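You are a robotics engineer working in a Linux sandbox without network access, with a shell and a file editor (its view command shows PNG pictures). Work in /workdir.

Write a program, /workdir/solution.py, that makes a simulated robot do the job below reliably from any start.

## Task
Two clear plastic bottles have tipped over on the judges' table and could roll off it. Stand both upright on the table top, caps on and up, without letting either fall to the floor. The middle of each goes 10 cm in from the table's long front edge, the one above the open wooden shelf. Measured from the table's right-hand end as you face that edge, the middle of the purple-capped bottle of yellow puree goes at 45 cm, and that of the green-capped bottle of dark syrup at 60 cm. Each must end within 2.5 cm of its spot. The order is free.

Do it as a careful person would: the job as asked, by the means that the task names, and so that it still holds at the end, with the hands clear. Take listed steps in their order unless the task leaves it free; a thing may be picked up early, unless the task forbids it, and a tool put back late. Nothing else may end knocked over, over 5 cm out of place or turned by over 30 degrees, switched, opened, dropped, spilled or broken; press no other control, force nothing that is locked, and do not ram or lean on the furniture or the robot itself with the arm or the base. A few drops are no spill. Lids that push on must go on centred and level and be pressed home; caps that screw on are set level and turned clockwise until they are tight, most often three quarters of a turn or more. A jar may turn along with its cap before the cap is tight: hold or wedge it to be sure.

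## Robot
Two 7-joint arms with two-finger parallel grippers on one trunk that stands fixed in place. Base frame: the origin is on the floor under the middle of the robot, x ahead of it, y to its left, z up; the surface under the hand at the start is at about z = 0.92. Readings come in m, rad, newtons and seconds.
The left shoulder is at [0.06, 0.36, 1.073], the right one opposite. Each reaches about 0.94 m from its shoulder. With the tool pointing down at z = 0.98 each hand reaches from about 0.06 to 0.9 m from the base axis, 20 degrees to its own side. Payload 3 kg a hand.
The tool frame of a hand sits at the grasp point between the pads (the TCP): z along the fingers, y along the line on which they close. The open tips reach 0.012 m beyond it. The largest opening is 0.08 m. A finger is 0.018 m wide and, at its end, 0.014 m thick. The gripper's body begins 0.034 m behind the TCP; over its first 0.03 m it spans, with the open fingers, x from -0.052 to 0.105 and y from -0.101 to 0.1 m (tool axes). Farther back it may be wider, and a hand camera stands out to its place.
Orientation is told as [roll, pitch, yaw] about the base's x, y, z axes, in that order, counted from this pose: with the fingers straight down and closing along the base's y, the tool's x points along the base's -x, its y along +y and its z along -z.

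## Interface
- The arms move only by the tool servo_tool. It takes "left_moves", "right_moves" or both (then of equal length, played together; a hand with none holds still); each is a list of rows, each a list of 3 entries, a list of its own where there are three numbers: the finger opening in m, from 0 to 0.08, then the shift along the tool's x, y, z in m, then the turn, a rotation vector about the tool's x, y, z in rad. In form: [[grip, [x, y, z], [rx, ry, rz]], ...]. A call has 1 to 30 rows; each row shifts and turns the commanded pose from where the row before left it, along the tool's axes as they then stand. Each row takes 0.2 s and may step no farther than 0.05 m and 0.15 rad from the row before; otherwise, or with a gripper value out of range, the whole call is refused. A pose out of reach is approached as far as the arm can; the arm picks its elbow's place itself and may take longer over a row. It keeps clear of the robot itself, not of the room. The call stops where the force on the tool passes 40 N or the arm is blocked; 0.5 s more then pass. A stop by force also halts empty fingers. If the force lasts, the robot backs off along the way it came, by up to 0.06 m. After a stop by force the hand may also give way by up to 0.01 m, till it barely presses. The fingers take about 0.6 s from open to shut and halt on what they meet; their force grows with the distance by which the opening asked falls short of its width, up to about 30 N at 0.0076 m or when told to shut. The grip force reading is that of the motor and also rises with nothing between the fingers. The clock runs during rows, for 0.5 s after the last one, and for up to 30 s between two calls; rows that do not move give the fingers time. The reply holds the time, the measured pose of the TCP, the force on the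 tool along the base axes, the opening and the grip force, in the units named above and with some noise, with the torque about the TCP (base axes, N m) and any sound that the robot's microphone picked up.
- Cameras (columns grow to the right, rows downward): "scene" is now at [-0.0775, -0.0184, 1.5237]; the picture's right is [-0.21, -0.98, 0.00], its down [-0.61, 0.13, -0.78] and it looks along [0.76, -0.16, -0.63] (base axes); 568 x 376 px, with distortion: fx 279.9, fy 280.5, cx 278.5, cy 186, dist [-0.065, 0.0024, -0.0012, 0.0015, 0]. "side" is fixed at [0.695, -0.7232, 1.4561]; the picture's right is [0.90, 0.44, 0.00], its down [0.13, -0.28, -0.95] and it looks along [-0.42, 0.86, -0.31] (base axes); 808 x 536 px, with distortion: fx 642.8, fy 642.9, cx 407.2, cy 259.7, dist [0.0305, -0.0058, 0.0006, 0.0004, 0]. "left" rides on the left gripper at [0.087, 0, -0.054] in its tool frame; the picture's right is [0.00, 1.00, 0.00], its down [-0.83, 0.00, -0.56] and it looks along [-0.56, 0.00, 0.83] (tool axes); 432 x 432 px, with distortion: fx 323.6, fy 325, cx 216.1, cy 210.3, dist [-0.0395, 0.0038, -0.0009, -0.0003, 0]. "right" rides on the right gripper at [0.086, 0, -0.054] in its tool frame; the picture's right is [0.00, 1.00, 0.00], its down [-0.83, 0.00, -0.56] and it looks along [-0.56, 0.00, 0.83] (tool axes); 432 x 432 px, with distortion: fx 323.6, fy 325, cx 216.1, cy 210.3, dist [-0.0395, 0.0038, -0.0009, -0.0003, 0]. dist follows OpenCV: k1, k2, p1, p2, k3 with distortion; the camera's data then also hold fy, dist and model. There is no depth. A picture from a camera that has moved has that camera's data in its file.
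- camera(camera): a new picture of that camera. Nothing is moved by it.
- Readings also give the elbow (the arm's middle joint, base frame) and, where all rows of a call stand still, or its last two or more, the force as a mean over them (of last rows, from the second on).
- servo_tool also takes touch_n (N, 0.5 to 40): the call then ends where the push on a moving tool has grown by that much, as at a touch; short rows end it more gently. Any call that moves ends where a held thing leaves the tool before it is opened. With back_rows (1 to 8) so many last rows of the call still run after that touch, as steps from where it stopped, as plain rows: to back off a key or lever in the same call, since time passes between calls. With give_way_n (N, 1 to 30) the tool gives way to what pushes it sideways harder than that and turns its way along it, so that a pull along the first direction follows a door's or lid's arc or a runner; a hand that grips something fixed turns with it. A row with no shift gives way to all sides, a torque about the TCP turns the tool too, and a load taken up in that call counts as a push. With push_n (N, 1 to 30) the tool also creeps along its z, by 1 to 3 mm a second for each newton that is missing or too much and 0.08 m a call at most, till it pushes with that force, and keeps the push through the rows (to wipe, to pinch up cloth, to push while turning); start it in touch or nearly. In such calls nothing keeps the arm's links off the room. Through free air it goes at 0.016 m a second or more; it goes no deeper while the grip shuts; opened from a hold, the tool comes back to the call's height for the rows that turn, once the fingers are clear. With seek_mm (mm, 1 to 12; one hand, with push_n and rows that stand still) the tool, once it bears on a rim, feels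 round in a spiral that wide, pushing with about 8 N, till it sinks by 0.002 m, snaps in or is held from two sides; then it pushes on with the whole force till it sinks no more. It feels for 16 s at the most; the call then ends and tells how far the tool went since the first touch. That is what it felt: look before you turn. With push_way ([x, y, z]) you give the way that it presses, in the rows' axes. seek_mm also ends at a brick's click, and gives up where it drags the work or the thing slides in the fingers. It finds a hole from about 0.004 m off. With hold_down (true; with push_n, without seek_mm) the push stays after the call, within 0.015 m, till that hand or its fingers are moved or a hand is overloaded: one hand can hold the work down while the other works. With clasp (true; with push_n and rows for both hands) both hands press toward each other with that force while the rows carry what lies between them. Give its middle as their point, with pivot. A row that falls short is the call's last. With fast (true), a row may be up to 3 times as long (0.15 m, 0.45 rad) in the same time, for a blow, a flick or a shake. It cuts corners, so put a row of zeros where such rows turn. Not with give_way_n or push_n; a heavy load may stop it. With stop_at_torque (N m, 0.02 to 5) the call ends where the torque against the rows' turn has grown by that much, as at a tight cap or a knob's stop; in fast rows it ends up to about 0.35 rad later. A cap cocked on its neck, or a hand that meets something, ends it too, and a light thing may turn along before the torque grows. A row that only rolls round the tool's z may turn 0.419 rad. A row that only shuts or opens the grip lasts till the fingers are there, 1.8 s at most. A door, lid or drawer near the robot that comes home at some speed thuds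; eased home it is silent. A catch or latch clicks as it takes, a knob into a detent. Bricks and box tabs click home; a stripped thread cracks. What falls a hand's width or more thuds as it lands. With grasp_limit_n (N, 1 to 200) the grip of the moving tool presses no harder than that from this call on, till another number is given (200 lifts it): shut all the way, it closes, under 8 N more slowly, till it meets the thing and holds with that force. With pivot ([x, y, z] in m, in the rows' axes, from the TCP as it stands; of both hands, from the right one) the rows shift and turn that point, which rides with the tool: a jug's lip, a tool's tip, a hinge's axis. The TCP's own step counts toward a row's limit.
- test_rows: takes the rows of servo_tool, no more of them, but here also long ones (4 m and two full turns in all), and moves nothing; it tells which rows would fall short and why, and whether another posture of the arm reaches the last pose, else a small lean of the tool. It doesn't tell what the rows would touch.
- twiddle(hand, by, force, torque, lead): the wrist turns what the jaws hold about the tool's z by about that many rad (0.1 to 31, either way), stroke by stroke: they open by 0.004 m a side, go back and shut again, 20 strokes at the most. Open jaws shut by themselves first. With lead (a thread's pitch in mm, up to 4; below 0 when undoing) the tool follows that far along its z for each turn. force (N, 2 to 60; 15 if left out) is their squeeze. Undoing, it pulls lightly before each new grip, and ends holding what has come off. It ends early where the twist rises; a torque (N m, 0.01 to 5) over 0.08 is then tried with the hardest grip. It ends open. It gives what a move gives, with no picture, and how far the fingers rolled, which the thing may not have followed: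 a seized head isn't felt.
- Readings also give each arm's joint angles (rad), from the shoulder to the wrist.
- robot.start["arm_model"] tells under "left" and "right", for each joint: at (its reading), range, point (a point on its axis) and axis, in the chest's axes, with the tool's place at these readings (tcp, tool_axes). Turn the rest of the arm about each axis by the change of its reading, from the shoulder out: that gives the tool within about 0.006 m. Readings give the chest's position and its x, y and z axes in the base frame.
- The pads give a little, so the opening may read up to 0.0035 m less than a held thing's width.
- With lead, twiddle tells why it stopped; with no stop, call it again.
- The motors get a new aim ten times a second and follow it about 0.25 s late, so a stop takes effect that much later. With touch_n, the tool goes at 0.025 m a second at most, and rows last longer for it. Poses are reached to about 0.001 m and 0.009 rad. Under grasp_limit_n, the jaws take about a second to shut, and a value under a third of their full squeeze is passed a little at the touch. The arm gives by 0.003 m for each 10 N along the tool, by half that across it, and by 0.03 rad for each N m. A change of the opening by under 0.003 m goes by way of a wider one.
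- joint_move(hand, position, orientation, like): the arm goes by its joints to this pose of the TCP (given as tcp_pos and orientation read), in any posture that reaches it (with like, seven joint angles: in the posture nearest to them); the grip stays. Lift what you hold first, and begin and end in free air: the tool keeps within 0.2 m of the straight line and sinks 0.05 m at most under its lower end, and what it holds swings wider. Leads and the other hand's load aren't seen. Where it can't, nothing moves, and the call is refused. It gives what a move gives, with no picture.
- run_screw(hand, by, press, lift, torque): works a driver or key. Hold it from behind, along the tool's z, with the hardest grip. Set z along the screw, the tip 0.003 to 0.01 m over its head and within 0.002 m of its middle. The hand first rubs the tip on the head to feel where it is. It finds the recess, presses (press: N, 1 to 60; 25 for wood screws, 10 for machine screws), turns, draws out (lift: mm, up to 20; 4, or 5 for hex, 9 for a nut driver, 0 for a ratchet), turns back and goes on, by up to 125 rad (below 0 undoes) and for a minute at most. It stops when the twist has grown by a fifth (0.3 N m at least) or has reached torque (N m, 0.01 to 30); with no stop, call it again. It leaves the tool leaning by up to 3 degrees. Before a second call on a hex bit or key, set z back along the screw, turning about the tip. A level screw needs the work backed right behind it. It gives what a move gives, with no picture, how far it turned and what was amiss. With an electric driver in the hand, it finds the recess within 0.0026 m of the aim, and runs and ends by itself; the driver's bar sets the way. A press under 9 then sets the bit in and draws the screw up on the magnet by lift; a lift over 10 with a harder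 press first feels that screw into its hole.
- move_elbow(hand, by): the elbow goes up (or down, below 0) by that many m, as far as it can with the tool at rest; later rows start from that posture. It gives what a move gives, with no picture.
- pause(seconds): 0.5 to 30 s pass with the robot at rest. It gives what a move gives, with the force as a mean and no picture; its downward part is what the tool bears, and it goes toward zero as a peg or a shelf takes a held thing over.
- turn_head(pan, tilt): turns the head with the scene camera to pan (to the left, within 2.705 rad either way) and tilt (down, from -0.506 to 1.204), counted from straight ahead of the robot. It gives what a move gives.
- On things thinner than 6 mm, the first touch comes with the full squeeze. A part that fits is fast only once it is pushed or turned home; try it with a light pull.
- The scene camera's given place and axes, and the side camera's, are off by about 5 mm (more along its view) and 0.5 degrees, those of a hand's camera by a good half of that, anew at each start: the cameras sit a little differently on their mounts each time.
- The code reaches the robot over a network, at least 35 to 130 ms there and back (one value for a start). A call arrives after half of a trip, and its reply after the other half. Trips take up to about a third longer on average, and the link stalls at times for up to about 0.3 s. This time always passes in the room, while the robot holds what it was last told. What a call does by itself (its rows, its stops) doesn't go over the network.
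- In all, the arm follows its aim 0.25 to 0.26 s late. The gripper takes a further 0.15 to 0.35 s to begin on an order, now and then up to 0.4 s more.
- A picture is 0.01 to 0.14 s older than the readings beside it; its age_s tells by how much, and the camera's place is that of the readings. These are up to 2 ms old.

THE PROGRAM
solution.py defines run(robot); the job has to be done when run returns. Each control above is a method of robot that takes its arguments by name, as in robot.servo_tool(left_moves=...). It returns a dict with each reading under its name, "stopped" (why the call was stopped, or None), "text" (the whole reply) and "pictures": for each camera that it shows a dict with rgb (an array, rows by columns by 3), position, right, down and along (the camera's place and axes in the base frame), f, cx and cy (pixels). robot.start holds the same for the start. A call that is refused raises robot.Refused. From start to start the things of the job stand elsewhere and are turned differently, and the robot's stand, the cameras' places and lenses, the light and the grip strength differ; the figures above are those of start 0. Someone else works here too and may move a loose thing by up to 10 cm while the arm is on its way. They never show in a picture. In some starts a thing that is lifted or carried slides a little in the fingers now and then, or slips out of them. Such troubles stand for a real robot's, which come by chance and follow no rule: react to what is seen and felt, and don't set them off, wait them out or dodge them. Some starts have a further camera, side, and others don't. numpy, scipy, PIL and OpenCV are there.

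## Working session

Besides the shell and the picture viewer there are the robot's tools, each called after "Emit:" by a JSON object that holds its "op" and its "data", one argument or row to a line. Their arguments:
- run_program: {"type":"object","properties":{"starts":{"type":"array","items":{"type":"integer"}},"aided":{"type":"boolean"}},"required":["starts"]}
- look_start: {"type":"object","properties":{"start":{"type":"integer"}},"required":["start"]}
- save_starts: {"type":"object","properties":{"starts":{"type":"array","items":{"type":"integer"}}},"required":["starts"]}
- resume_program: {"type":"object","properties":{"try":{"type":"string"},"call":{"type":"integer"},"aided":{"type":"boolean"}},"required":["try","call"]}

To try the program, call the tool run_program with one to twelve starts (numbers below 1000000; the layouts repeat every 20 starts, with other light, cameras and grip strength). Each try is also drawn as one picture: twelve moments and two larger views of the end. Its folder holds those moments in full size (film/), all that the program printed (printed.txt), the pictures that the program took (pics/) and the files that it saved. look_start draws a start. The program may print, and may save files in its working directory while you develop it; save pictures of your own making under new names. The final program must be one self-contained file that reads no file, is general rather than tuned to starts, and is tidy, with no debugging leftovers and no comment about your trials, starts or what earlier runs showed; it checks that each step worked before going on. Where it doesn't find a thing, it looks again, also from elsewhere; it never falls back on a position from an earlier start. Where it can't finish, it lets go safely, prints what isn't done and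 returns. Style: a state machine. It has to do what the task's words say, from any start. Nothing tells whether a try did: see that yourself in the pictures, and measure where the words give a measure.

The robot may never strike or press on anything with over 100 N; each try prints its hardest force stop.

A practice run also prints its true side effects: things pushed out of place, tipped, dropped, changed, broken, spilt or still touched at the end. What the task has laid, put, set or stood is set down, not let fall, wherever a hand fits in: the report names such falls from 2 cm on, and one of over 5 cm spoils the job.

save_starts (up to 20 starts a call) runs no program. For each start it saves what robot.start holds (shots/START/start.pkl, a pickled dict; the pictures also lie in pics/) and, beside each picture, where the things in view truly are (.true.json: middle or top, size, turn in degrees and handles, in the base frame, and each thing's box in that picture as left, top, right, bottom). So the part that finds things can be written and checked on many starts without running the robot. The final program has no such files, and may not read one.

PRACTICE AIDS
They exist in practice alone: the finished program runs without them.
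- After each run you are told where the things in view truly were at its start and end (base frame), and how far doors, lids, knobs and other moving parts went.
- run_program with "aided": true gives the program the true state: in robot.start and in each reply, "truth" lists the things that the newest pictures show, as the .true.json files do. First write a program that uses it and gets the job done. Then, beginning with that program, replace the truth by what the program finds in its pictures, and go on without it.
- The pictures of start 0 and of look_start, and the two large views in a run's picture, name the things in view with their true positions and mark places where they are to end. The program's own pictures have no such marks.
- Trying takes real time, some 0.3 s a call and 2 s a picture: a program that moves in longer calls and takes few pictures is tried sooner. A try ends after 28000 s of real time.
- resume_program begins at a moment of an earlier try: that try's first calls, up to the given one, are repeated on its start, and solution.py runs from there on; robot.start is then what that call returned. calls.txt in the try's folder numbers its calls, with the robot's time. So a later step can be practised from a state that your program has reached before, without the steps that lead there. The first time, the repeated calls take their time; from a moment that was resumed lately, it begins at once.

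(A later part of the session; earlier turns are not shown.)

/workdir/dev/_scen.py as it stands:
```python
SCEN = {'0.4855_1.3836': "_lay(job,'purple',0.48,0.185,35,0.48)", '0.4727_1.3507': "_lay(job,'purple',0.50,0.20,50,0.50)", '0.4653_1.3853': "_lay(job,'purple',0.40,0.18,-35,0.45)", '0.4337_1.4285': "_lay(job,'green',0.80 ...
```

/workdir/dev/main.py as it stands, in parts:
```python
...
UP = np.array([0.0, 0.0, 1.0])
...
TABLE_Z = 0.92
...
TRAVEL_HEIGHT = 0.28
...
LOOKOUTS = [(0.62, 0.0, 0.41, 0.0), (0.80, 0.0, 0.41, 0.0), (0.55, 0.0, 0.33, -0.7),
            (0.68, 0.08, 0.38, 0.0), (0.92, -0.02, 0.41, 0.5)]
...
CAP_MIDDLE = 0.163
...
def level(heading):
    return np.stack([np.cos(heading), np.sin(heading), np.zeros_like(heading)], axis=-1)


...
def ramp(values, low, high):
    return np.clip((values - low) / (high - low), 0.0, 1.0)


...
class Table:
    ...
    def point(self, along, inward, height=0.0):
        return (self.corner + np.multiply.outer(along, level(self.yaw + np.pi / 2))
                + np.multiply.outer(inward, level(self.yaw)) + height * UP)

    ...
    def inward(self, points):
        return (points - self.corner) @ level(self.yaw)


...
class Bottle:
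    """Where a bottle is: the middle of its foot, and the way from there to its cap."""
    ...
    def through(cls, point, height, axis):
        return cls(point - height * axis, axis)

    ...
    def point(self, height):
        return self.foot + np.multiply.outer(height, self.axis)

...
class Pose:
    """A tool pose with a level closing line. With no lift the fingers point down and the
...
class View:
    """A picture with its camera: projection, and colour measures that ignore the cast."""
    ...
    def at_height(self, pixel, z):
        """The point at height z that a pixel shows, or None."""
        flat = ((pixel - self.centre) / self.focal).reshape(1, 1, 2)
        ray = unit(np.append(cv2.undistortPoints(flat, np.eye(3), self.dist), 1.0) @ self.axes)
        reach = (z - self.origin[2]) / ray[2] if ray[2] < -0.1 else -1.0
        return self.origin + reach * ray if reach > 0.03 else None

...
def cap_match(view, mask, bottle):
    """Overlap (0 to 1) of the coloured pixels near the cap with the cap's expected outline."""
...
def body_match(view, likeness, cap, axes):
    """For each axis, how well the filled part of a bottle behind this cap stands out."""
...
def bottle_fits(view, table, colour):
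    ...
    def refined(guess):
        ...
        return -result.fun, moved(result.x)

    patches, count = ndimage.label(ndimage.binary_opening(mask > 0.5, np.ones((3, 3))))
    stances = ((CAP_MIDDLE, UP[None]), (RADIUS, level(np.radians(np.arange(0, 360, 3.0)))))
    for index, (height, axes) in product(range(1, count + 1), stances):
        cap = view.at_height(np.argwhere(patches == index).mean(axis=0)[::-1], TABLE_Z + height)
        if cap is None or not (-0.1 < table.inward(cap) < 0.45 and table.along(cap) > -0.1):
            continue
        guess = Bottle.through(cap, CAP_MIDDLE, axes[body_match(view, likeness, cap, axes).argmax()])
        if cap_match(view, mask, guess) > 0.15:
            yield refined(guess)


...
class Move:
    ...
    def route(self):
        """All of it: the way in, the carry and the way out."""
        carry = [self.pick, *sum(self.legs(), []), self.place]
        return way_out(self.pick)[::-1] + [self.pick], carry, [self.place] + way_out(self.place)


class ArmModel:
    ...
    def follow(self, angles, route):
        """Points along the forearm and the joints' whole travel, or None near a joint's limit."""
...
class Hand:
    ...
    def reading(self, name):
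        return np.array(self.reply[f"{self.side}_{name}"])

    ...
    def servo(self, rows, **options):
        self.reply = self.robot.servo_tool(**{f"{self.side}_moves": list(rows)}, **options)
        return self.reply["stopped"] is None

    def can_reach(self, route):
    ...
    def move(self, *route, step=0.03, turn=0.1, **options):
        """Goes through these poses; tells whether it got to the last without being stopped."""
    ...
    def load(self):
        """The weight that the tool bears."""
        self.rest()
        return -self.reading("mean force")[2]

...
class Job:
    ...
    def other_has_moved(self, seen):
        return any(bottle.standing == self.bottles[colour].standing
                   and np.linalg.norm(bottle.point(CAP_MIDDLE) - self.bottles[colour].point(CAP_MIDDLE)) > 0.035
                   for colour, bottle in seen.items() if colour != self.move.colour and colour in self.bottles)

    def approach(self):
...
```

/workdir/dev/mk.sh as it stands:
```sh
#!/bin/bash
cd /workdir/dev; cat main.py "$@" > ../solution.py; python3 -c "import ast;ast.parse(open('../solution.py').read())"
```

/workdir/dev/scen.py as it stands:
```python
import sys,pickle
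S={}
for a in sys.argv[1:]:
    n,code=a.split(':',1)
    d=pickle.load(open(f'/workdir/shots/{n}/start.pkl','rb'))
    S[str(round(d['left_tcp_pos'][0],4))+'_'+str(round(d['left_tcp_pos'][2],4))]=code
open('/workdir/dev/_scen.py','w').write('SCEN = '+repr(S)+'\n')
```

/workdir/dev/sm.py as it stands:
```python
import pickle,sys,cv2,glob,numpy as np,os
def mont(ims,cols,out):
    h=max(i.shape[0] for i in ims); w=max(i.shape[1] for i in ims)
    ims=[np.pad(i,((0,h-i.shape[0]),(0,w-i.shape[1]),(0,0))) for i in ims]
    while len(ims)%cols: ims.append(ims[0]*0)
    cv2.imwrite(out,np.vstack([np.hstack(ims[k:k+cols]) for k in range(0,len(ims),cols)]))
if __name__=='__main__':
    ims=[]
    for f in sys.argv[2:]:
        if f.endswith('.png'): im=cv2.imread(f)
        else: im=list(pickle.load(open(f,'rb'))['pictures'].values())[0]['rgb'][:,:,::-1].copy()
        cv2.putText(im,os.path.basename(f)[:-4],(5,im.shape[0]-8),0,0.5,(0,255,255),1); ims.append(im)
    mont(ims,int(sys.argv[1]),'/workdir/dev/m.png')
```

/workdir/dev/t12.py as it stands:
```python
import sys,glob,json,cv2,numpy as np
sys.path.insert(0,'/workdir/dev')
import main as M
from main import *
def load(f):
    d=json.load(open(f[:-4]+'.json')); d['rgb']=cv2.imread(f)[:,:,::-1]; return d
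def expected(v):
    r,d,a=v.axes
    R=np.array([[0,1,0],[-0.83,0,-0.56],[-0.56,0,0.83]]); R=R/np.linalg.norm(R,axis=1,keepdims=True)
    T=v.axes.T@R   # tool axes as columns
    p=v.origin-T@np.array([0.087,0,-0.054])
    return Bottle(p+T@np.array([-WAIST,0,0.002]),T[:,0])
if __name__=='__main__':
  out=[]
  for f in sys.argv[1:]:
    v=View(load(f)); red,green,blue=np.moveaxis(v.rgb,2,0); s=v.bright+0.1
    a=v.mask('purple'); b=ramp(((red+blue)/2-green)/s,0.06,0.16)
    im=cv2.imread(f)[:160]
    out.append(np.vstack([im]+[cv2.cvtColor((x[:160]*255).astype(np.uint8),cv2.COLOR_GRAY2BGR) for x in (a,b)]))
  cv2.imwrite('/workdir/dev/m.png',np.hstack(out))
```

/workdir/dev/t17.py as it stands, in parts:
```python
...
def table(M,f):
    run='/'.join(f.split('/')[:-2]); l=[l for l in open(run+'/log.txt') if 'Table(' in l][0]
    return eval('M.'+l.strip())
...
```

```bash
cd /workdir; cat runs/018_start17/log.txt | cut -c1-260 | head -80; python3 dev/sm.py 3 runs/018_start17/pics/{064,072,079,087}_left.png
```

```text
0.0 survey -> LOOK cpu 0.8 [0.465 0.138 1.385] [180.   0.] op 0.0801 elbow [0.084 0.339 1.398] q [ 0.35 -0.16  0.13  1.42  0.02  1.88  0.48]
    Table(corner=array([ 0.254, -0.649,  0.92 ]), yaw=np.float64(0.0020536970116009916), end_seen=True)
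      fits purple [(0.81, 'L'), (0.31, 'L'), (0.31, 'L')]
      fits green [(0.8, 'L'), (0.32, 'L'), (0.27, 'U')]
18.8 look -> PLAN cpu 3.1 [ 0.252 -0.029  1.33 ] [180.   0.] op 0.0801 elbow [0.014 0.356 1.397] q [ 0.64 -0.35  0.36  1.74  0.12  1.73  1.  ]
    {'purple': (array([0.413, 0.002, 0.949]), np.float64(-179.7)), 'green': (array([0.439, 0.147, 0.949]), np.float64(-173.3))}
      fits purple [(0.83, 'L'), (0.83, 'L'), (0.83, 'L')]
      fits green [(0.22, 'L')]
      neck [1.  0.3 5.6]
      neck [-0.7  0.7  3.1]
37.2 approach -> GRASP cpu 5.6 [0.424 0.003 0.951] [180.   0.] op 0.0801 elbow [0.136 0.292 1.383] q [ 0.51  0.06  0.27  2.34 -0.02  0.75  0.79]
      neck [-0.7  0.7  2. ]
41.5 grasp -> CARRY cpu 0.3 [0.424 0.003 0.951] [180.   0.] op 0.0567 elbow [0.136 0.292 1.383] q [ 0.51  0.06  0.27  2.34 -0.02  0.75  0.79]
      neck [ 0.2 -0.2  3.5]
      fits purple [(0.44, 'L'), (0.21, 'U')]
      fits green [(0.66, 'L'), (0.4, 'U')]
      neck [ 1.7 -0.8  1.7]
      fits purple []
      fits green [(0.65, 'L'), (0.42, 'U')]
      neck [ 1.2 -0.8  3. ]
      fits purple []
      fits green [(0.64, 'L'), (0.42, 'U')]
70.2 carry -> SET_DOWN cpu 3.5 [ 0.433 -0.248  0.967] [-35.  -0.] op 0.0562 elbow [0.278 0.197 1.258] q [ 0.43  0.78  0.82  1.43 -0.59  1.18 -2.43]
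      stop stopped in row 9 (left hand): the force on the tool changed by as much as was asked; the commanded pose now lies on the row's line, as far along as the tool got [] [-0.1 -0.6 -2.3] [ 0.433 -0.248  0.95 ]
      load 2.17
      stop stopped in row 2 (left hand): the force on the tool changed by as much as was asked; the commanded pose now lies on the row's line, as far along as the tool got [] [-0.4 -0.1 -2.2] [ 0.433 -0.248  0.95 ]
      load 2.72
76.8 set_down -> RELEASE cpu 0.0 [ 0.433 -0.248  0.95 ] [-35.   0.] op 0.056 elbow [0.276 0.195 1.25 ] q [ 0.44  0.8   0.8   1.45 -0.61  1.15 -2.42]
76.8 release -> WITHDRAW cpu 0.0 [ 0.433 -0.248  0.95 ] [-35.   0.] op 0.056 elbow [0.276 0.195 1.25 ] q [ 0.44  0.8   0.8   1.45 -0.61  1.15 -2.42]
87.2 withdraw -> LOOK cpu 0.0 [ 0.465 -0.271  1.148] [-35.   0.] op 0.0801 elbow [0.225 0.104 1.194] q [ 0.83  1.    0.7   0.4  -0.58  1.82 -2.66]
=== laid purple 0.4 0.18 -35
      fits purple [(0.83, 'L'), (0.54, 'L'), (0.46, 'U')]
      fits green [(0.8, 'L'), (0.32, 'L'), (0.27, 'U')]
101.5 look -> PLAN cpu 2.0 [ 0.252 -0.029  1.33 ] [180.  -0.] op 0.0801 elbow [0.015 0.357 1.397] q [ 0.65 -0.35  0.35  1.75  0.12  1.72  1.  ]
    {'purple': (array([ 0.436, -0.256,  0.949]), np.float64(-35.1)), 'green': (array([0.439, 0.147, 0.949]), np.float64(-173.3))}
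101.5 plan -> APPROACH cpu 10.2 [ 0.252 -0.029  1.33 ] [180.  -0.] op 0.0801 elbow [0.015 0.357 1.397] q [ 0.65 -0.35  0.35  1.75  0.12  1.72  1.  ]
    purple end Bottle(foot=array([ 0.301, -0.208,  0.949]), axis=array([ 0.818, -0.575,  0.   ])) [145. 145.] 0.4 0.022 gap 0.230
      fits purple []
      fits green []
116.2 approach -> WITHDRAW cpu 0.3 [ 0.351 -0.196  1.07 ] [145.   0.] op 0.0801 elbow [0.156 0.232 1.358] q [ 0.7   0.26  0.43  1.75 -0.12  1.15  0.55]
119.8 withdraw -> LOOK cpu 0.0 [ 0.352 -0.197  1.2  ] [145.   0.] op 0.0801 elbow [0.151 0.234 1.359] q [ 0.72  0.25  0.44  1.44 -0.1   1.48  0.54]
      fits purple [(0.82, 'L'), (0.54, 'L'), (0.45, 'U')]
      fits green [(0.8, 'L'), (0.37, 'L'), (0.27, 'U')]
127.4 look -> PLAN cpu 2.4 [ 0.252 -0.029  1.33 ] [180.   0.] op 0.0801 elbow [0.013 0.356 1.397] q [ 0.63 -0.35  0.37  1.74  0.12  1.73  1.  ]
    {'purple': (array([ 0.435, -0.255,  0.949]), np.float64(-35.1)), 'green': (array([0.439, 0.147, 0.949]), np.float64(-173.2))}
127.4 plan -> APPROACH cpu 3.5 [ 0.252 -0.029  1.33 ] [180.   0.] op 0.0801 elbow [0.013 0.356 1.397] q [ 0.63 -0.35  0.37  1.74  0.12  1.73  1.  ]
    purple end Bottle(foot=array([ 0.448, -0.249,  0.949]), axis=array([-1.   , -0.002,  0.   ])) [145.   0.] 0.4 0.075 gap 0.258
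      fits purple [(0.88, 'L'), (0.57, 'L')]
      fits green []
143.3 approach -> GRASP cpu 1.1 [ 0.429 -0.247  0.951] [145.   0.] op 0.0801 elbow [0.228 0.169 1.276] q [ 0.73  0.65  0.38  1.48 -0.26  1.06  0.56]
145.9 grasp -> CARRY cpu 0.0 [ 0.429 -0.247  0.951] [145.   0.] op 0.0559 elbow [0.228 0.168 1.28 ] q [ 0.73  0.65  0.38  1.48 -0.26  1.06  0.56]
      fits purple []
      fits green [(0.65, 'L'), (0.41, 'U')]
      fits purple [(0.5, 'L'), (0.22, 'U')]
      fits green [(0.65, 'L'), (0.41, 'U')]
      fits purple [(0.49, 'L'), (0.21, 'U')]
      fits green [(0.65, 'L'), (0.41, 'U')]
158.8 carry -> SET_DOWN cpu 2.2 [ 0.373 -0.249  0.967] [0. 0.] op 0.0559 elbow [0.251 0.201 1.284] q [ 0.45  0.68  0.81  1.6  -0.53  1.1  -1.74]
      stop stopped in row 8 (left hand): the force on the tool changed by as much as was asked; the commanded pose now lies on the row's line, as far along as the tool got [] [ 0.7 -0.1 -3.1] [ 0.372 -0.249  0.951]
      load 2.67
      stop stopped in row 2 (left hand): the force on the tool changed by as much as was asked; the commanded pose now lies on the row's line, as far along as the tool got [] [ 0.2  0.4 -2.3] [ 0.372 -0.249  0.951]
      load 2.6
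166.2 set_down -> RELEASE cpu 0.0 [ 0.372 -0.249  0.951] [-0. -0.] op 0.0559 elbow [0.254 0.198 1.279] q [ 0.46  0.7   0.8   1.6  -0.55  1.08 -1.74]
166.2 release -> WITHDRAW cpu 0.0 [ 0.372 -0.249  0.951] [-0. -0.] op 0.0559 elbow [0.254 0.198 1.279] q [ 0.46  0.7   0.8   1.6  -0.55  1.08 -1.74]
176.8 withdraw -> LOOK cpu 0.0 [ 0.413 -0.249  1.2  ] [-0. -0.] op 0.0797 elbow [0.222 0.171 1.282] q [ 0.62  0.68  0.8   0.9  -0.47  1.71 -1.91]
      fits purple [(0.8, 'L'), (0.38, 'L'), (0.33, 'L')]
      fits green [(0.81, 'L'), (0.33, 'L'), (0.28, 'L')]
190.4 look -> PLAN cpu 2.4 [ 0.253 -0.029  1.33 ] [180.   0.] op 0.0797 elbow [0.017 0.358 1.4  ] q [ 0.65 -0.35  0.35  1.74  0.12  1.73  1.  ]
    {'purple': (array([ 0.354, -0.25 ,  0.949]), np.float64(-179.6)), 'green': (array([0.439, 0.147, 0.949]), np.float64(-173.3))}
190.4 plan -> APPROACH cpu 1.3 [ 0.253 -0.029  1.33 ] [180.   0.] op 0.0797 elbow [0.017 0.358 1.4  ] q [ 0.65 -0.35  0.35  1.74  0.12  1.73  1.  ]
    purple end Bottle(foot=array([ 0.353, -0.199,  0.92 ]), axis=array([0., 0., 1.])) [180. 254.] 0.45 0.075 gap 0.033
      fits purple [(0.84, 'L'), (0.84, 'L'), (0.84, 'L')]
      fits green []
      neck [1.  0.4 4.7]
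      neck [-0.4  0.6  2.4]
208.2 approach -> GRASP cpu 3.2 [ 0.366 -0.249  0.951] [180.  -0.] op 0.0797 elbow [0.204 0.177 1.301] q [ 0.76  0.56  0.42  1.64 -0.26  1.    1.25]
      neck [-0.4  0.6  2.4]
212.5 grasp -> CARRY cpu 0.2 [ 0.366 -0.249  0.951] [180.  -0.] op 0.0556 elbow [0.204 0.177 1.301] q [ 0.76  0.56  0.42  1.64 -0.26  1.    1.26]
      neck [-1.9  0.4  3. ]
      fits purple [(0.47, 'L'), (0.22, 'U')]
```

View /workdir/dev/m.png

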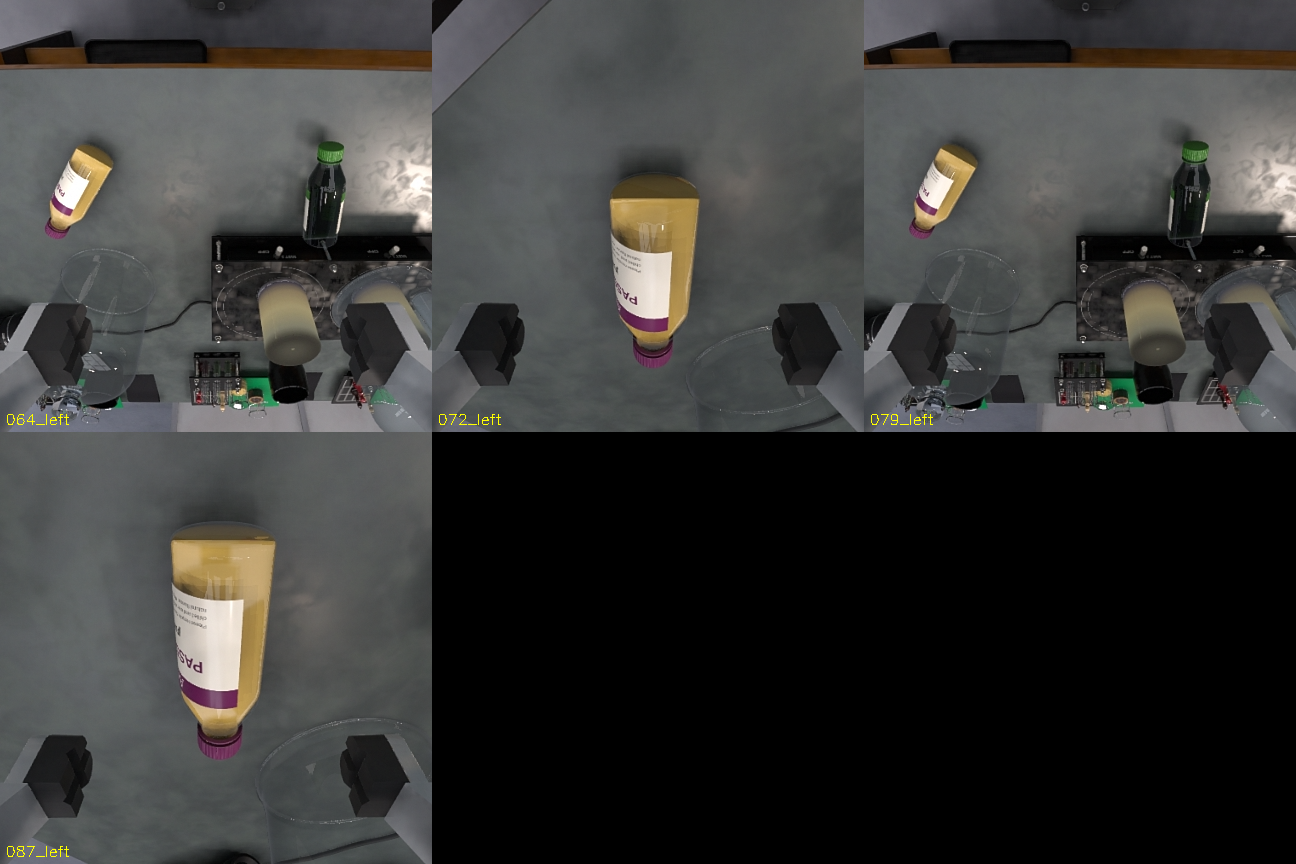

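```bash
cd /workdir/dev; cat ../runs/018_start17/pics/072_left.json; sed -n 1,60p t17.py; echo ------; sed -n 1,60p t18.py
```

```text
{"position": [0.2811, -0.1457, 1.1238], "right": [0.5794, 0.8151, 0.001], "down": [0.6742, -0.48, 0.5614], "along": [0.4579, -0.3246, -0.8276], "f": 323.6, "cx": 216.1, "cy": 210.3, "fy": 325.0, "dist": [-0.0395, 0.0038, -0.0009, -0.0003, 0], "model": "radial", "age_s": 0.046}import sys,glob,re,numpy as np,importlib
sys.path.insert(0,'/workdir/dev')
from t12 import load
from numpy import array
np.set_printoptions(precision=3,suppress=True)
A,B=importlib.import_module('main_v5'),importlib.import_module('main')
def table(M,f):
    run='/'.join(f.split('/')[:-2]); l=[l for l in open(run+'/log.txt') if 'Table(' in l][0]
    return eval('M.'+l.strip())
def fits(M,f,c):
    r=sorted(M.bottle_fits(M.View(load(f)),table(M,f),c),key=lambda x:-x[0])[:2]
    return ' | '.join(f"{s:.2f} {'U' if b.standing else round(np.degrees(b.heading)%360)} {b.point(0.084)[:2]}" for s,b in r)
if __name__=='__main__':
  for f in sys.argv[1:]:
    for c in A.SPOTS:
        a,b=fits(A,f,c),fits(B,f,c)
        if a or b: print(f.split('/')[-3][4:],f.split('/')[-1][:7],c[0],' old',a,'  NEW',b)
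------
from t17 import *
import json,time,collections
from multiprocessing import Pool
def one(f):
    d=load(f); kind='scene' if 'scene' in f else 'home' if d['position'][2]>1.3 else 'over' if d['position'][2]>1.115 and d['along'][2]<-0.8 else None
    if kind is None or '000_' in f: return []
    v=B.View(d); tb=table(B,f); out=[]
    for c in B.SPOTS:
        t=time.process_time(); r=sorted(B.bottle_fits(v,tb,c),key=lambda x:-x[0]); t=time.process_time()-t
        if not r: continue
        wrong=[s for s,b in r if b.offset_from(r[0][1])>0.03]
        out.append((kind,c,r[0][0],max(wrong,default=0),t,f))
    return out
if __name__=='__main__':
    fs=[f for r in sys.argv[1:] for f in sorted(glob.glob(f'/workdir/runs/{r}/pics/*_left.png'))]
    with Pool(2) as p: R=sum(p.map(one,fs),[])
    G=collections.defaultdict(list)
    for k,c,a,b,t,f in R: G[k,c].append((a,b,t,f[14:]))
    for k,g in G.items():
        a=np.array([x[:3] for x in g]); print(k,len(g),'best sorted low',np.sort(a[:,0])[:8].round(2),'wrong max',np.sort(a[:,1])[-4:].round(2),'cpu max %.1f'%a[:,2].max())
        print('    ',[(round(x[0],2),x[3]) for x in g if 0.5<x[0]<0.7][:6])
```

```bash
cd /workdir/dev; cat > t19.py <<'E'
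from t17 import *
from scipy import ndimage
M=B
f=sys.argv[1]; c=sys.argv[2]
v=M.View(load(f)); tb=table(M,f)
mask=v.mask(c)
filling = v.mask("yellow") if c == "purple" else M.ramp(v.bright, 0.8, 0.5)
likeness = np.maximum.reduce([mask, filling, M.ramp(v.rgb.min(axis=2), 1.3, 1.7)])
patches,count=ndimage.label(ndimage.binary_opening(mask>0.5,np.ones((3,3))))
stances = ((M.CAP_MIDDLE, M.UP[None]), (M.RADIUS, M.level(np.radians(np.arange(0, 360, 3.0)))))
for i in range(1,count+1):
    px=np.argwhere(patches==i).mean(axis=0)[::-1]
    for h,axes in stances:
        cap=v.at_height(px,M.TABLE_Z+h)
        if cap is None: print(i,px,None); continue
        bm=M.body_match(v,likeness,cap,axes)
        g=M.Bottle.through(cap,M.CAP_MIDDLE,axes[bm.argmax()])
        print(i,px,(patches==i).sum(),h,cap,'inw',tb.inward(cap).round(3),np.degrees(g.heading).round(),bm.max().round(2),round(M.cap_match(v,mask,g),3))
E
python3 t19.py /workdir/runs/018_start17/pics/072_left.png purple;  python3 t19.py /workdir/runs/018_start17/pics/087_left.png purple; ls -la main.py ../solution.py; diff <(head -960 ../solution.py) main.py && echo same
```

```text
1 [211.588 321.583] 515 0.163 [ 0.325 -0.178  1.083] inw 0.072 0.0 0.01 0.037
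1 [211.588 321.583] 515 0.029 [ 0.469 -0.284  0.949] inw 0.216 -39.0 0.62 0.116
2 [220.531 356.884] 550 0.163 [ 0.336 -0.184  1.083] inw 0.083 0.0 0.09 0.047
2 [220.531 356.884] 550 0.029 [ 0.517 -0.308  0.949] inw 0.264 -36.0 0.8 0.138
1 [209.573 264.127] 813 0.163 [ 0.357 -0.201  1.083] inw 0.104 0.0 0.23 0.042
1 [209.573 264.127] 813 0.029 [ 0.461 -0.278  0.949] inw 0.207 -39.0 0.52 0.301
2 [219.208 314.638] 760 0.163 [ 0.37  -0.208  1.083] inw 0.117 0.0 0.57 0.057
2 [219.208 314.638] 760 0.029 [ 0.513 -0.305  0.949] inw 0.26 -36.0 0.82 0.323
-rw-r--r-- 1 agent agent 50453 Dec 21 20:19 ../solution.py
-rw-r--r-- 1 agent agent 43905 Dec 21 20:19 main.py
same
```

```bash
cd /workdir/dev; cp main.py main_v6.py; python3 - <<'E'
s=open('main.py').read()
old='''        guess = Bottle.through(cap, CAP_MIDDLE, axes[body_match(view, likeness, cap, axes).argmax()])
        if cap_match(view, mask, guess) > 0.15:
            yield refined(guess)
'''
new='''        # Where the shoulder hides a part of a lying cap, the patch shows beyond its middle.
        axis = axes[body_match(view, likeness, cap, axes).argmax()]
        guesses = [Bottle.through(cap - beyond * axis * [1, 1, 0], CAP_MIDDLE, axis)
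                   for beyond in (0.0, 0.008, 0.016)]
        overlaps = [cap_match(view, mask, guess) for guess in guesses]
        if max(overlaps) > 0.15:
            yield refined(guesses[np.argmax(overlaps)])
'''
assert old in s
open('main.py','w').write(s.replace(old,new))
E
sed -i "s/main_v5/main_v6/" t17.py
python3 t17.py /workdir/runs/018_start17/pics/0{64,72,87}_left.png; nproc; time python3 t18.py '01[5-8]_*'
```

```text
start17 064_lef p  old 0.83 325 [ 0.436 -0.256] | 0.54 318 [ 0.39  -0.223]   NEW 0.83 325 [ 0.435 -0.256] | 0.54 318 [ 0.39  -0.224]
start17 064_lef g  old 0.80 187 [0.439 0.147] | 0.32 17 [0.387 0.136]   NEW 0.80 187 [0.439 0.147] | 0.31 15 [0.385 0.136]
start17 072_lef p  old    NEW 0.88 325 [ 0.436 -0.252] | 0.57 321 [ 0.397 -0.224]
start17 087_lef p  old 0.88 325 [ 0.437 -0.252] | 0.57 321 [ 0.393 -0.221]   NEW 0.88 325 [ 0.437 -0.252] | 0.57 321 [ 0.393 -0.221]
2
('home', 'purple') 118 best sorted low [0.71 0.71 0.72 0.72 0.73 0.73 0.73 0.73] wrong max [0.54 0.54 0.54 0.54] cpu max 3.0
     []
('home', 'green') 118 best sorted low [0.65 0.67 0.67 0.7  0.71 0.72 0.72 0.72] wrong max [0.43 0.45 0.5  0.52] cpu max 3.9
     [(np.float64(0.67), '017_start16/pics/107_left.png'), (np.float64(0.67), '018_start18/pics/059_left.png'), (np.float64(0.65), '018_start18/pics/116_left.png')]
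('over', 'purple') 59 best sorted low [0.72 0.72 0.73 0.73 0.73 0.73 0.73 0.74] wrong max [0.53 0.56 0.57 0.57] cpu max 5.7
     []
('over', 'green') 57 best sorted low [0.18 0.22 0.22 0.22 0.23 0.23 0.23 0.23] wrong max [0.38 0.38 0.4  0.48] cpu max 7.2
     [(np.float64(0.69), '016_start7/pics/077_left.png')]
real	5m57.427s
user	10m10.609s
sys	0m24.361s
```

```bash
cd /workdir/dev; python3 scen.py "17:_lay(job,'purple',0.40,0.18,-35,0.45)" "15:_lay(job,'purple',0.50,0.19,42,0.50)" "11:_lay(job,'green',0.85,0.19,-30,0.85)"; ./mk.sh trace.py harness.py _scen.py; cat brief.sh
```

```text
#!/bin/bash
grep -v -E "fits|Table|^      stop" $1 | sed -E 's/ cpu [0-9.]+//; s/ elbow.*//; s/np.float64//g; s/array//g; s/Bottle//g' | paste -sd' ' | sed 's/  */ /g; s/\([0-9.]* [a-z_]* -> [A-Za-z_]*\)/\n\1/g' | cut -c1-260
```

Emit:
{"op": "run_program", "data": {
  "starts": [17,15,11],
  "aided": true
}}

```text
start 17: the program ran to its end; ended at 343 s after 179 calls; force stops 0; side effects: none; picture: runs/019_start17/film.png
truly, at the start (base frame, m): puree bottle middle [0.417, 0.003, 0.949], turned -90.0 degrees; table front edge top [0.385, 0.33, 0.92], turned -90.0 degrees; syrup bottle middle [0.441, 0.146, 0.949], turned -85.0 degrees; wide-knob glass cloche middle [0.641, 0.284, 1.126], turned -90.0 degrees; diffuser cover middle [0.615, 0.089, 1.055], turned -90.0 degrees; diffuser cover middle [0.617, 0.259, 1.055], turned -90.0 degrees; round-knob glass cloche middle [0.668, -0.246, 1.05], turned -90.0 degrees; mist diffuser middle [0.615, 0.089, 1.034], turned -90.0 degrees; mist diffuser middle [0.617, 0.259, 1.034], turned -90.0 degrees; second mist switch middle [0.537, 0.08, 0.97], turned to 50.0 degrees (shut 0.0, open 50.0); aroma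 glass middle [0.614, 0.341, 1.044], turned -90.0 degrees; aroma glass middle [0.699, 0.26, 1.044], turned -90.0 degrees; first mist switch middle [0.537, 0.28, 0.97], turned to 50.0 degrees (shut 0.0, open 50.0); lid middle [0.362, 0.139, 0.949], turned -85.0 degrees
truly, at the end (base frame, m): puree bottle middle [0.352, -0.2, 1.004], turned -92.0 degrees; table front edge top [0.385, 0.33, 0.92], turned -90.0 degrees; syrup bottle middle [0.352, -0.05, 1.004], turned -31.0 degrees; lid middle [0.352, -0.05, 1.083], turned -31.0 degrees; lid middle [0.352, -0.2, 1.083], turned -92.0 degrees
truly, parts that move: second mist switch turns from 0 (shut) to 50 (open) degrees: 50 at the start, 50 to 50 on the way, 50 at the end; first mist switch turns from 0 (shut) to 50 (open) degrees: 50 at the start, 50 to 50 on the way, 50 at the end
scenario 0.4653_1.3853 _lay(job,'purple',0.40,0.18,-35,0.45)
Done: the puree bottle stands 4 mm from its spot.
Done: the syrup bottle stands 4 mm from its spot.

start 15: the program ran to its end; ended at 321 s after 176 calls; force stops 0; side effects: none; picture: runs/019_start15/film.png
truly, at the start (base frame, m): puree bottle middle [0.417, 0.054, 0.949], turned -90.0 degrees; table front edge top [0.385, 0.38, 0.92], turned -90.0 degrees; syrup bottle middle [0.441, 0.196, 0.949], turned -85.0 degrees; wide-knob glass cloche middle [0.641, 0.334, 1.126], turned -90.0 degrees; diffuser cover middle [0.617, 0.309, 1.055], turned -90.0 degrees; diffuser cover middle [0.615, 0.139, 1.055], turned -90.0 degrees; aroma glass middle [0.614, 0.391, 1.044], turned -90.0 degrees; mist diffuser middle [0.617, 0.309, 1.034], turned -90.0 degrees; round-knob glass cloche middle [0.668, -0.196, 1.05], turned -90.0 degrees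; mist diffuser middle [0.615, 0.139, 1.034], turned -90.0 degrees; aroma glass middle [0.663, 0.393, 1.044], turned -90.0 degrees; first mist switch middle [0.537, 0.33, 0.97], turned to 50.0 degrees (shut 0.0, open 50.0); aroma glass middle [0.699, 0.31, 1.044], turned -90.0 degrees; aroma glass middle [0.699, 0.359, 1.044], turned -90.0 degrees; second mist switch middle [0.537, 0.13, 0.97], turned to 50.0 degrees (shut 0.0, open 50.0); lid middle [0.362, 0.19, 0.949], turned -85.0 degrees
truly, at the end (base frame, m): puree bottle middle [0.355, -0.155, 1.004], turned -84.0 degrees; table front edge top [0.385, 0.38, 0.92], turned -90.0 degrees; syrup bottle middle [0.354, -0.004, 1.004], turned -31.0 degrees; lid middle [0.354, -0.004, 1.083], turned -31.0 degrees; lid middle [0.355, -0.155, 1.083], turned -84.0 degrees
truly, parts that move: first mist switch turns from 0 (shut) to 50 (open) degrees: 50 at the start, 50 to 50 on the way, 50 at the end; second mist switch turns from 0 (shut) to 50 (open) degrees: 50 at the start, 50 to 50 on the way, 50 at the end
scenario 0.4727_1.3507 _lay(job,'purple',0.50,0.19,42,0.50)
Done: the puree bottle stands 1 mm from its spot.
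Done: the syrup bottle stands 3 mm from its spot.

start 11: the program ran to its end; ended at 361 s after 185 calls; force stops 0; side effects: none; picture: runs/019_start11/film.png
truly, at the start (base frame, m): puree bottle middle [0.467, 0.053, 0.949], turned -90.0 degrees; table front edge top [0.435, 0.38, 0.92], turned -90.0 degrees; syrup bottle middle [0.491, 0.197, 0.949], turned -85.0 degrees; wide-knob glass cloche middle [0.691, 0.334, 1.126], turned -90.0 degrees; diffuser cover middle [0.667, 0.309, 1.055], turned -90.0 degrees; diffuser cover middle [0.665, 0.139, 1.055], turned -90.0 degrees; mist diffuser middle [0.667, 0.309, 1.034], turned -90.0 degrees; mist diffuser middle [0.665, 0.139, 1.034], turned -90.0 degrees; aroma glass middle [0.664, 0.391, 1.044], turned -90.0 degrees; second mist switch middle [0.587, 0.13, 0.97], turned to 50.0 degrees (shut 0.0, open 50.0); first mist switch middle [0.587, 0.33, 0.97], turned to 50.0 degrees (shut 0.0, open 50.0); lid middle [0.412, 0.19, 0.949], turned -85.0 degrees; aroma glass middle [0.749, 0.31, 1.044], turned -90.0 degrees; aroma glass middle [0.713, 0.393, 1.044], turned -90.0 degrees
truly, at the end (base frame, m): puree bottle middle [0.406, -0.148, 1.004], turned -90.0 degrees; table front edge top [0.435, 0.38, 0.92], turned -90.0 degrees; syrup bottle middle [0.405, 0.0, 1.004], turned -31.0 degrees; lid middle [0.405, 0.0, 1.083], turned -31.0 degrees; lid middle [0.406, -0.148, 1.083], turned -90.0 degrees
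truly, parts that move: second mist switch turns from 0 (shut) to 50 (open) degrees: 50 at the start, 50 to 50 on the way, 50 at the end; first mist switch turns from 0 (shut) to 50 (open) degrees: 50 at the start, 50 to 50 on the way, 50 at the end
scenario 0.4855_1.3836 _lay(job,'green',0.85,0.19,-30,0.85)
Done: the puree bottle stands 7 mm from its spot.
Done: the syrup bottle stands 8 mm from its spot.
```

```bash
cd /workdir; for s in 17 15 11; do echo == $s; grep -A1 -E "plan -> APPROACH" runs/019_start$s/log.txt | grep " end " | sed -E 's/np.float64//g; s/array//g; s/Bottle//g' | cut -c1-200; done
```

```text
== 17
    purple end (foot=([ 0.301, -0.207,  0.949]), axis=([ 0.817, -0.576,  0.   ])) [145. 145.] 0.4 0.022 gap 0.229
    purple end (foot=([ 0.353, -0.199,  0.92 ]), axis=([0., 0., 1.])) [-35. 254.] 0.45 0.075 gap 0.033
    green end (foot=([ 0.352, -0.049,  0.92 ]), axis=([0., 0., 1.])) [187. 254.] 0.66 0.075 gap 0.074
== 15
    purple end (foot=([ 0.309, -0.154,  0.949]), axis=([0.739, 0.674, 0.   ])) [222. 222.] 0.5 0.022 gap 0.202
    purple end (foot=([ 0.355, -0.155,  0.92 ]), axis=([0., 0., 1.])) [ 43. 254.] 0.45 0.075 gap 0.038
    green end (foot=([ 0.355, -0.005,  0.92 ]), axis=([0., 0., 1.])) [188. 254.] 0.66 0.075 gap 0.072
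== 11
    purple end (foot=([ 0.406, -0.147,  0.92 ]), axis=([0., 0., 1.])) [181. 254.] 0.51 0.075 gap 0.060
    green end (foot=([0.35 , 0.29 , 0.949]), axis=([ 0.869, -0.494,  0.   ])) [150. 150.] 0.85 0.022 gap 0.288
    green end (foot=([0.406, 0.003, 0.92 ]), axis=([0., 0., 1.])) [-24. 254.] 0.84 0.075 gap 0.098
```

View /workdir/runs/019_start17/film.png

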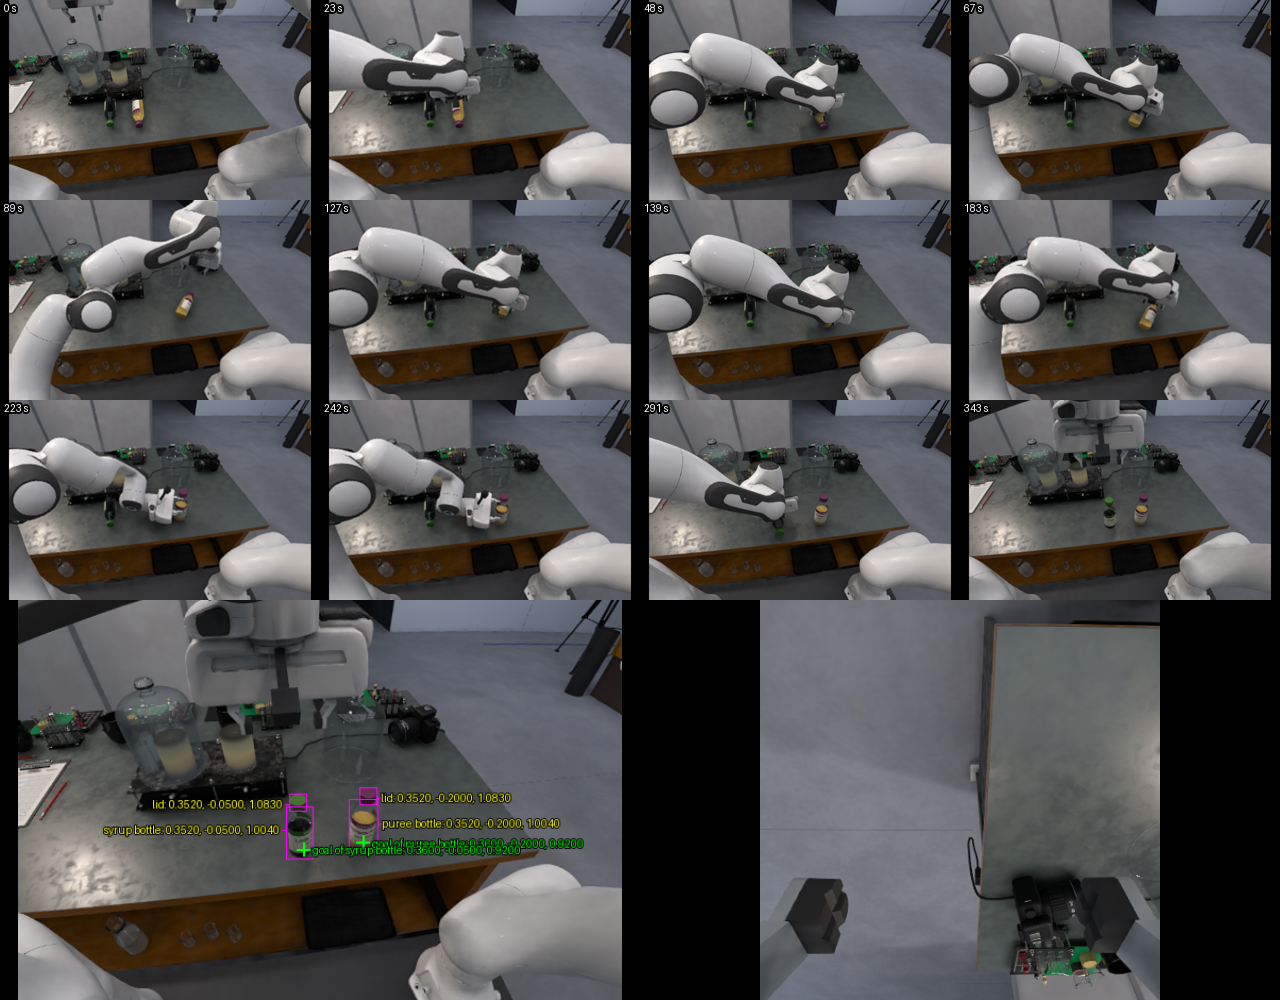

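```bash
cd /workdir/dev; awk 'length>110{print FILENAME":"FNR": "length": "$0}' main.py; python3 -m pyflakes main.py 2>&1 | head; python3 - <<'E'
import re,ast
s=open('main.py').read()
t=ast.parse(s)
names=[]
for n in ast.walk(t):
    if isinstance(n,(ast.FunctionDef,ast.ClassDef)): names.append(n.name)
for n in t.body:
    if isinstance(n,ast.Assign):
        for x in n.targets:
            names+= [e.id for e in ast.walk(x) if isinstance(e,ast.Name)]
for n in set(names):
    if len(re.findall(r'\b'+n+r'\b',s))<2: print('once',n)
E
grep -n "#" main.py | cut -c1-150
```

```text
main.py:150: 112:         return np.linalg.norm(self.position - other.position) < 0.01 and abs(self.heading - other.heading) < 0.1
main.py:165: 112:             yield Pose(start.position + share * shift, start.heading + share * swing, start.lift + share * tilt)
main.py:431: 115:     high = Pose(np.append(over.position[:2], TABLE_Z + TRAVEL_HEIGHT), grip.heading - grip.lift / 3, grip.lift / 3)
main.py:597: 112:             arm = self.hand.model.follow(self.hand.reading("joint angles"), sum(move.route(), [self.hand.pose]))
main.py:790: 111:         lookouts = [Pose(self.table.point(*place), self.table.yaw + np.pi + turn) for *place, turn in LOOKOUTS]
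main.py:836: 112:                    and np.linalg.norm(bottle.point(CAP_MIDDLE) - self.bottles[colour].point(CAP_MIDDLE)) > 0.035
main.py:837: 111:                    for colour, bottle in seen.items() if colour != self.move.colour and colour in self.bottles)
python3.13: No module named pyflakes
once survey
once approach
once set_down
once plan
once withdraw
once release
once grasp
once finish
19:# The job, by cap colour and in working order. Places on the table are given as "along" (from
20:# the right-hand end) and "inward" (from the front edge).
26:# The table: the arm works low only over the free strip along the front edge.
33:# Where the hand looks from: along, inward, height and turn. The first is its home.
37:# The bottles; heights are counted from the foot.
47:# The working arm: palm and camera as boxes in tool axes, and an elbow-up posture to start from.
78:# ---------------------------------------------------------------- Things and poses
168:# ---------------------------------------------------------------- Seeing
256:    # The rim truly ends only where the top gives way to the floor beside it.
352:        # Where the shoulder hides a part of a lying cap, the patch shows beyond its middle.
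385:    mask = view.mask("purplish" if colour == "purple" else colour)  # the ring mirrors the puree
392:# ---------------------------------------------------------------- Planning
417:# A lying bottle is taken by its body, lightly, so that it comes off the pads. Where the hand
418:# doesn't fit round that, it is first drawn out by its cap or its foot, or a finger wedges the two
419:# bottles apart. A standing bottle is shifted by its top.
476:            # The swing comes before most of the tilt, which keeps the wrist over the free strip.
535:        self.tried_picks = []  # since the last good grip; none is tried more than twice
637:# ---------------------------------------------------------------- Moving
721:# ---------------------------------------------------------------- The job
```

```bash
cd /workdir/dev; python3 - <<'E'
s=open('main.py').read()
def rep(a,b):
    global s
    assert s.count(a)==1,a
    s=s.replace(a,b)
rep('''        return np.linalg.norm(self.position - other.position) < 0.01 and abs(self.heading - other.heading) < 0.1
''','''        distance = np.linalg.norm(self.position - other.position)
        return distance < 0.01 and abs(self.heading - other.heading) < 0.1
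''')
rep('''            yield Pose(start.position + share * shift, start.heading + share * swing, start.lift + share * tilt)
''','''            yield Pose(start.position + share * shift, start.heading + share * swing,
                       start.lift + share * tilt)
''')
rep('''    high = Pose(np.append(over.position[:2], TABLE_Z + TRAVEL_HEIGHT), grip.heading - grip.lift / 3, grip.lift / 3)
''','''    high = Pose(np.append(over.position[:2], TABLE_Z + TRAVEL_HEIGHT),
                grip.heading - grip.lift / 3, grip.lift / 3)
''')
rep('''            arm = self.hand.model.follow(self.hand.reading("joint angles"), sum(move.route(), [self.hand.pose]))
''','''            route = sum(move.route(), [self.hand.pose])
            arm = self.hand.model.follow(self.hand.reading("joint angles"), route)
''')
rep('''        lookouts = [Pose(self.table.point(*place), self.table.yaw + np.pi + turn) for *place, turn in LOOKOUTS]
''','''        lookouts = [Pose(self.table.point(*place), self.table.yaw + np.pi + turn)
                    for *place, turn in LOOKOUTS]
''')
rep('''        return any(bottle.standing == self.bottles[colour].standing
                   and np.linalg.norm(bottle.point(CAP_MIDDLE) - self.bottles[colour].point(CAP_MIDDLE)) > 0.035
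                   for colour, bottle in seen.items() if colour != self.move.colour and colour in self.bottles)
''','''        pairs = [(seen[colour], known) for colour, known in self.bottles.items()
                 if colour != self.move.colour and colour in seen]
        return any(now.standing == known.standing
                   and np.linalg.norm(now.point(CAP_MIDDLE) - known.point(CAP_MIDDLE)) > 0.035
                   for now, known in pairs)
''')
rep('''        self.reply = self.robot.servo_tool(**{f"{self.side}_moves": list(rows)}, **options)
        return self.reply["stopped"] is None
''','''        """Plays the rows; tells whether they ran to their end."""
        try:
            self.reply = self.robot.servo_tool(**{f"{self.side}_moves": list(rows)}, **options)
        except self.robot.Refused as refusal:
            print(f"A move was refused: {refusal}")
            return False
        return self.reply["stopped"] is None
''')
open('main.py','w').write(s)
E
awk 'length>110' main.py; ./mk.sh; cmp main.py ../solution.py && echo plain; cp main.py main_v7.py; grep -n -E "open\(|import |truth" ../solution.py
```

```text
plain
7:from dataclasses import dataclass, replace
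8:from enum import Enum, auto
9:from itertools import islice, product
11:import cv2
12:import numpy as np
13:from scipy import ndimage, optimize
14:from scipy.spatial.transform import Rotation
```

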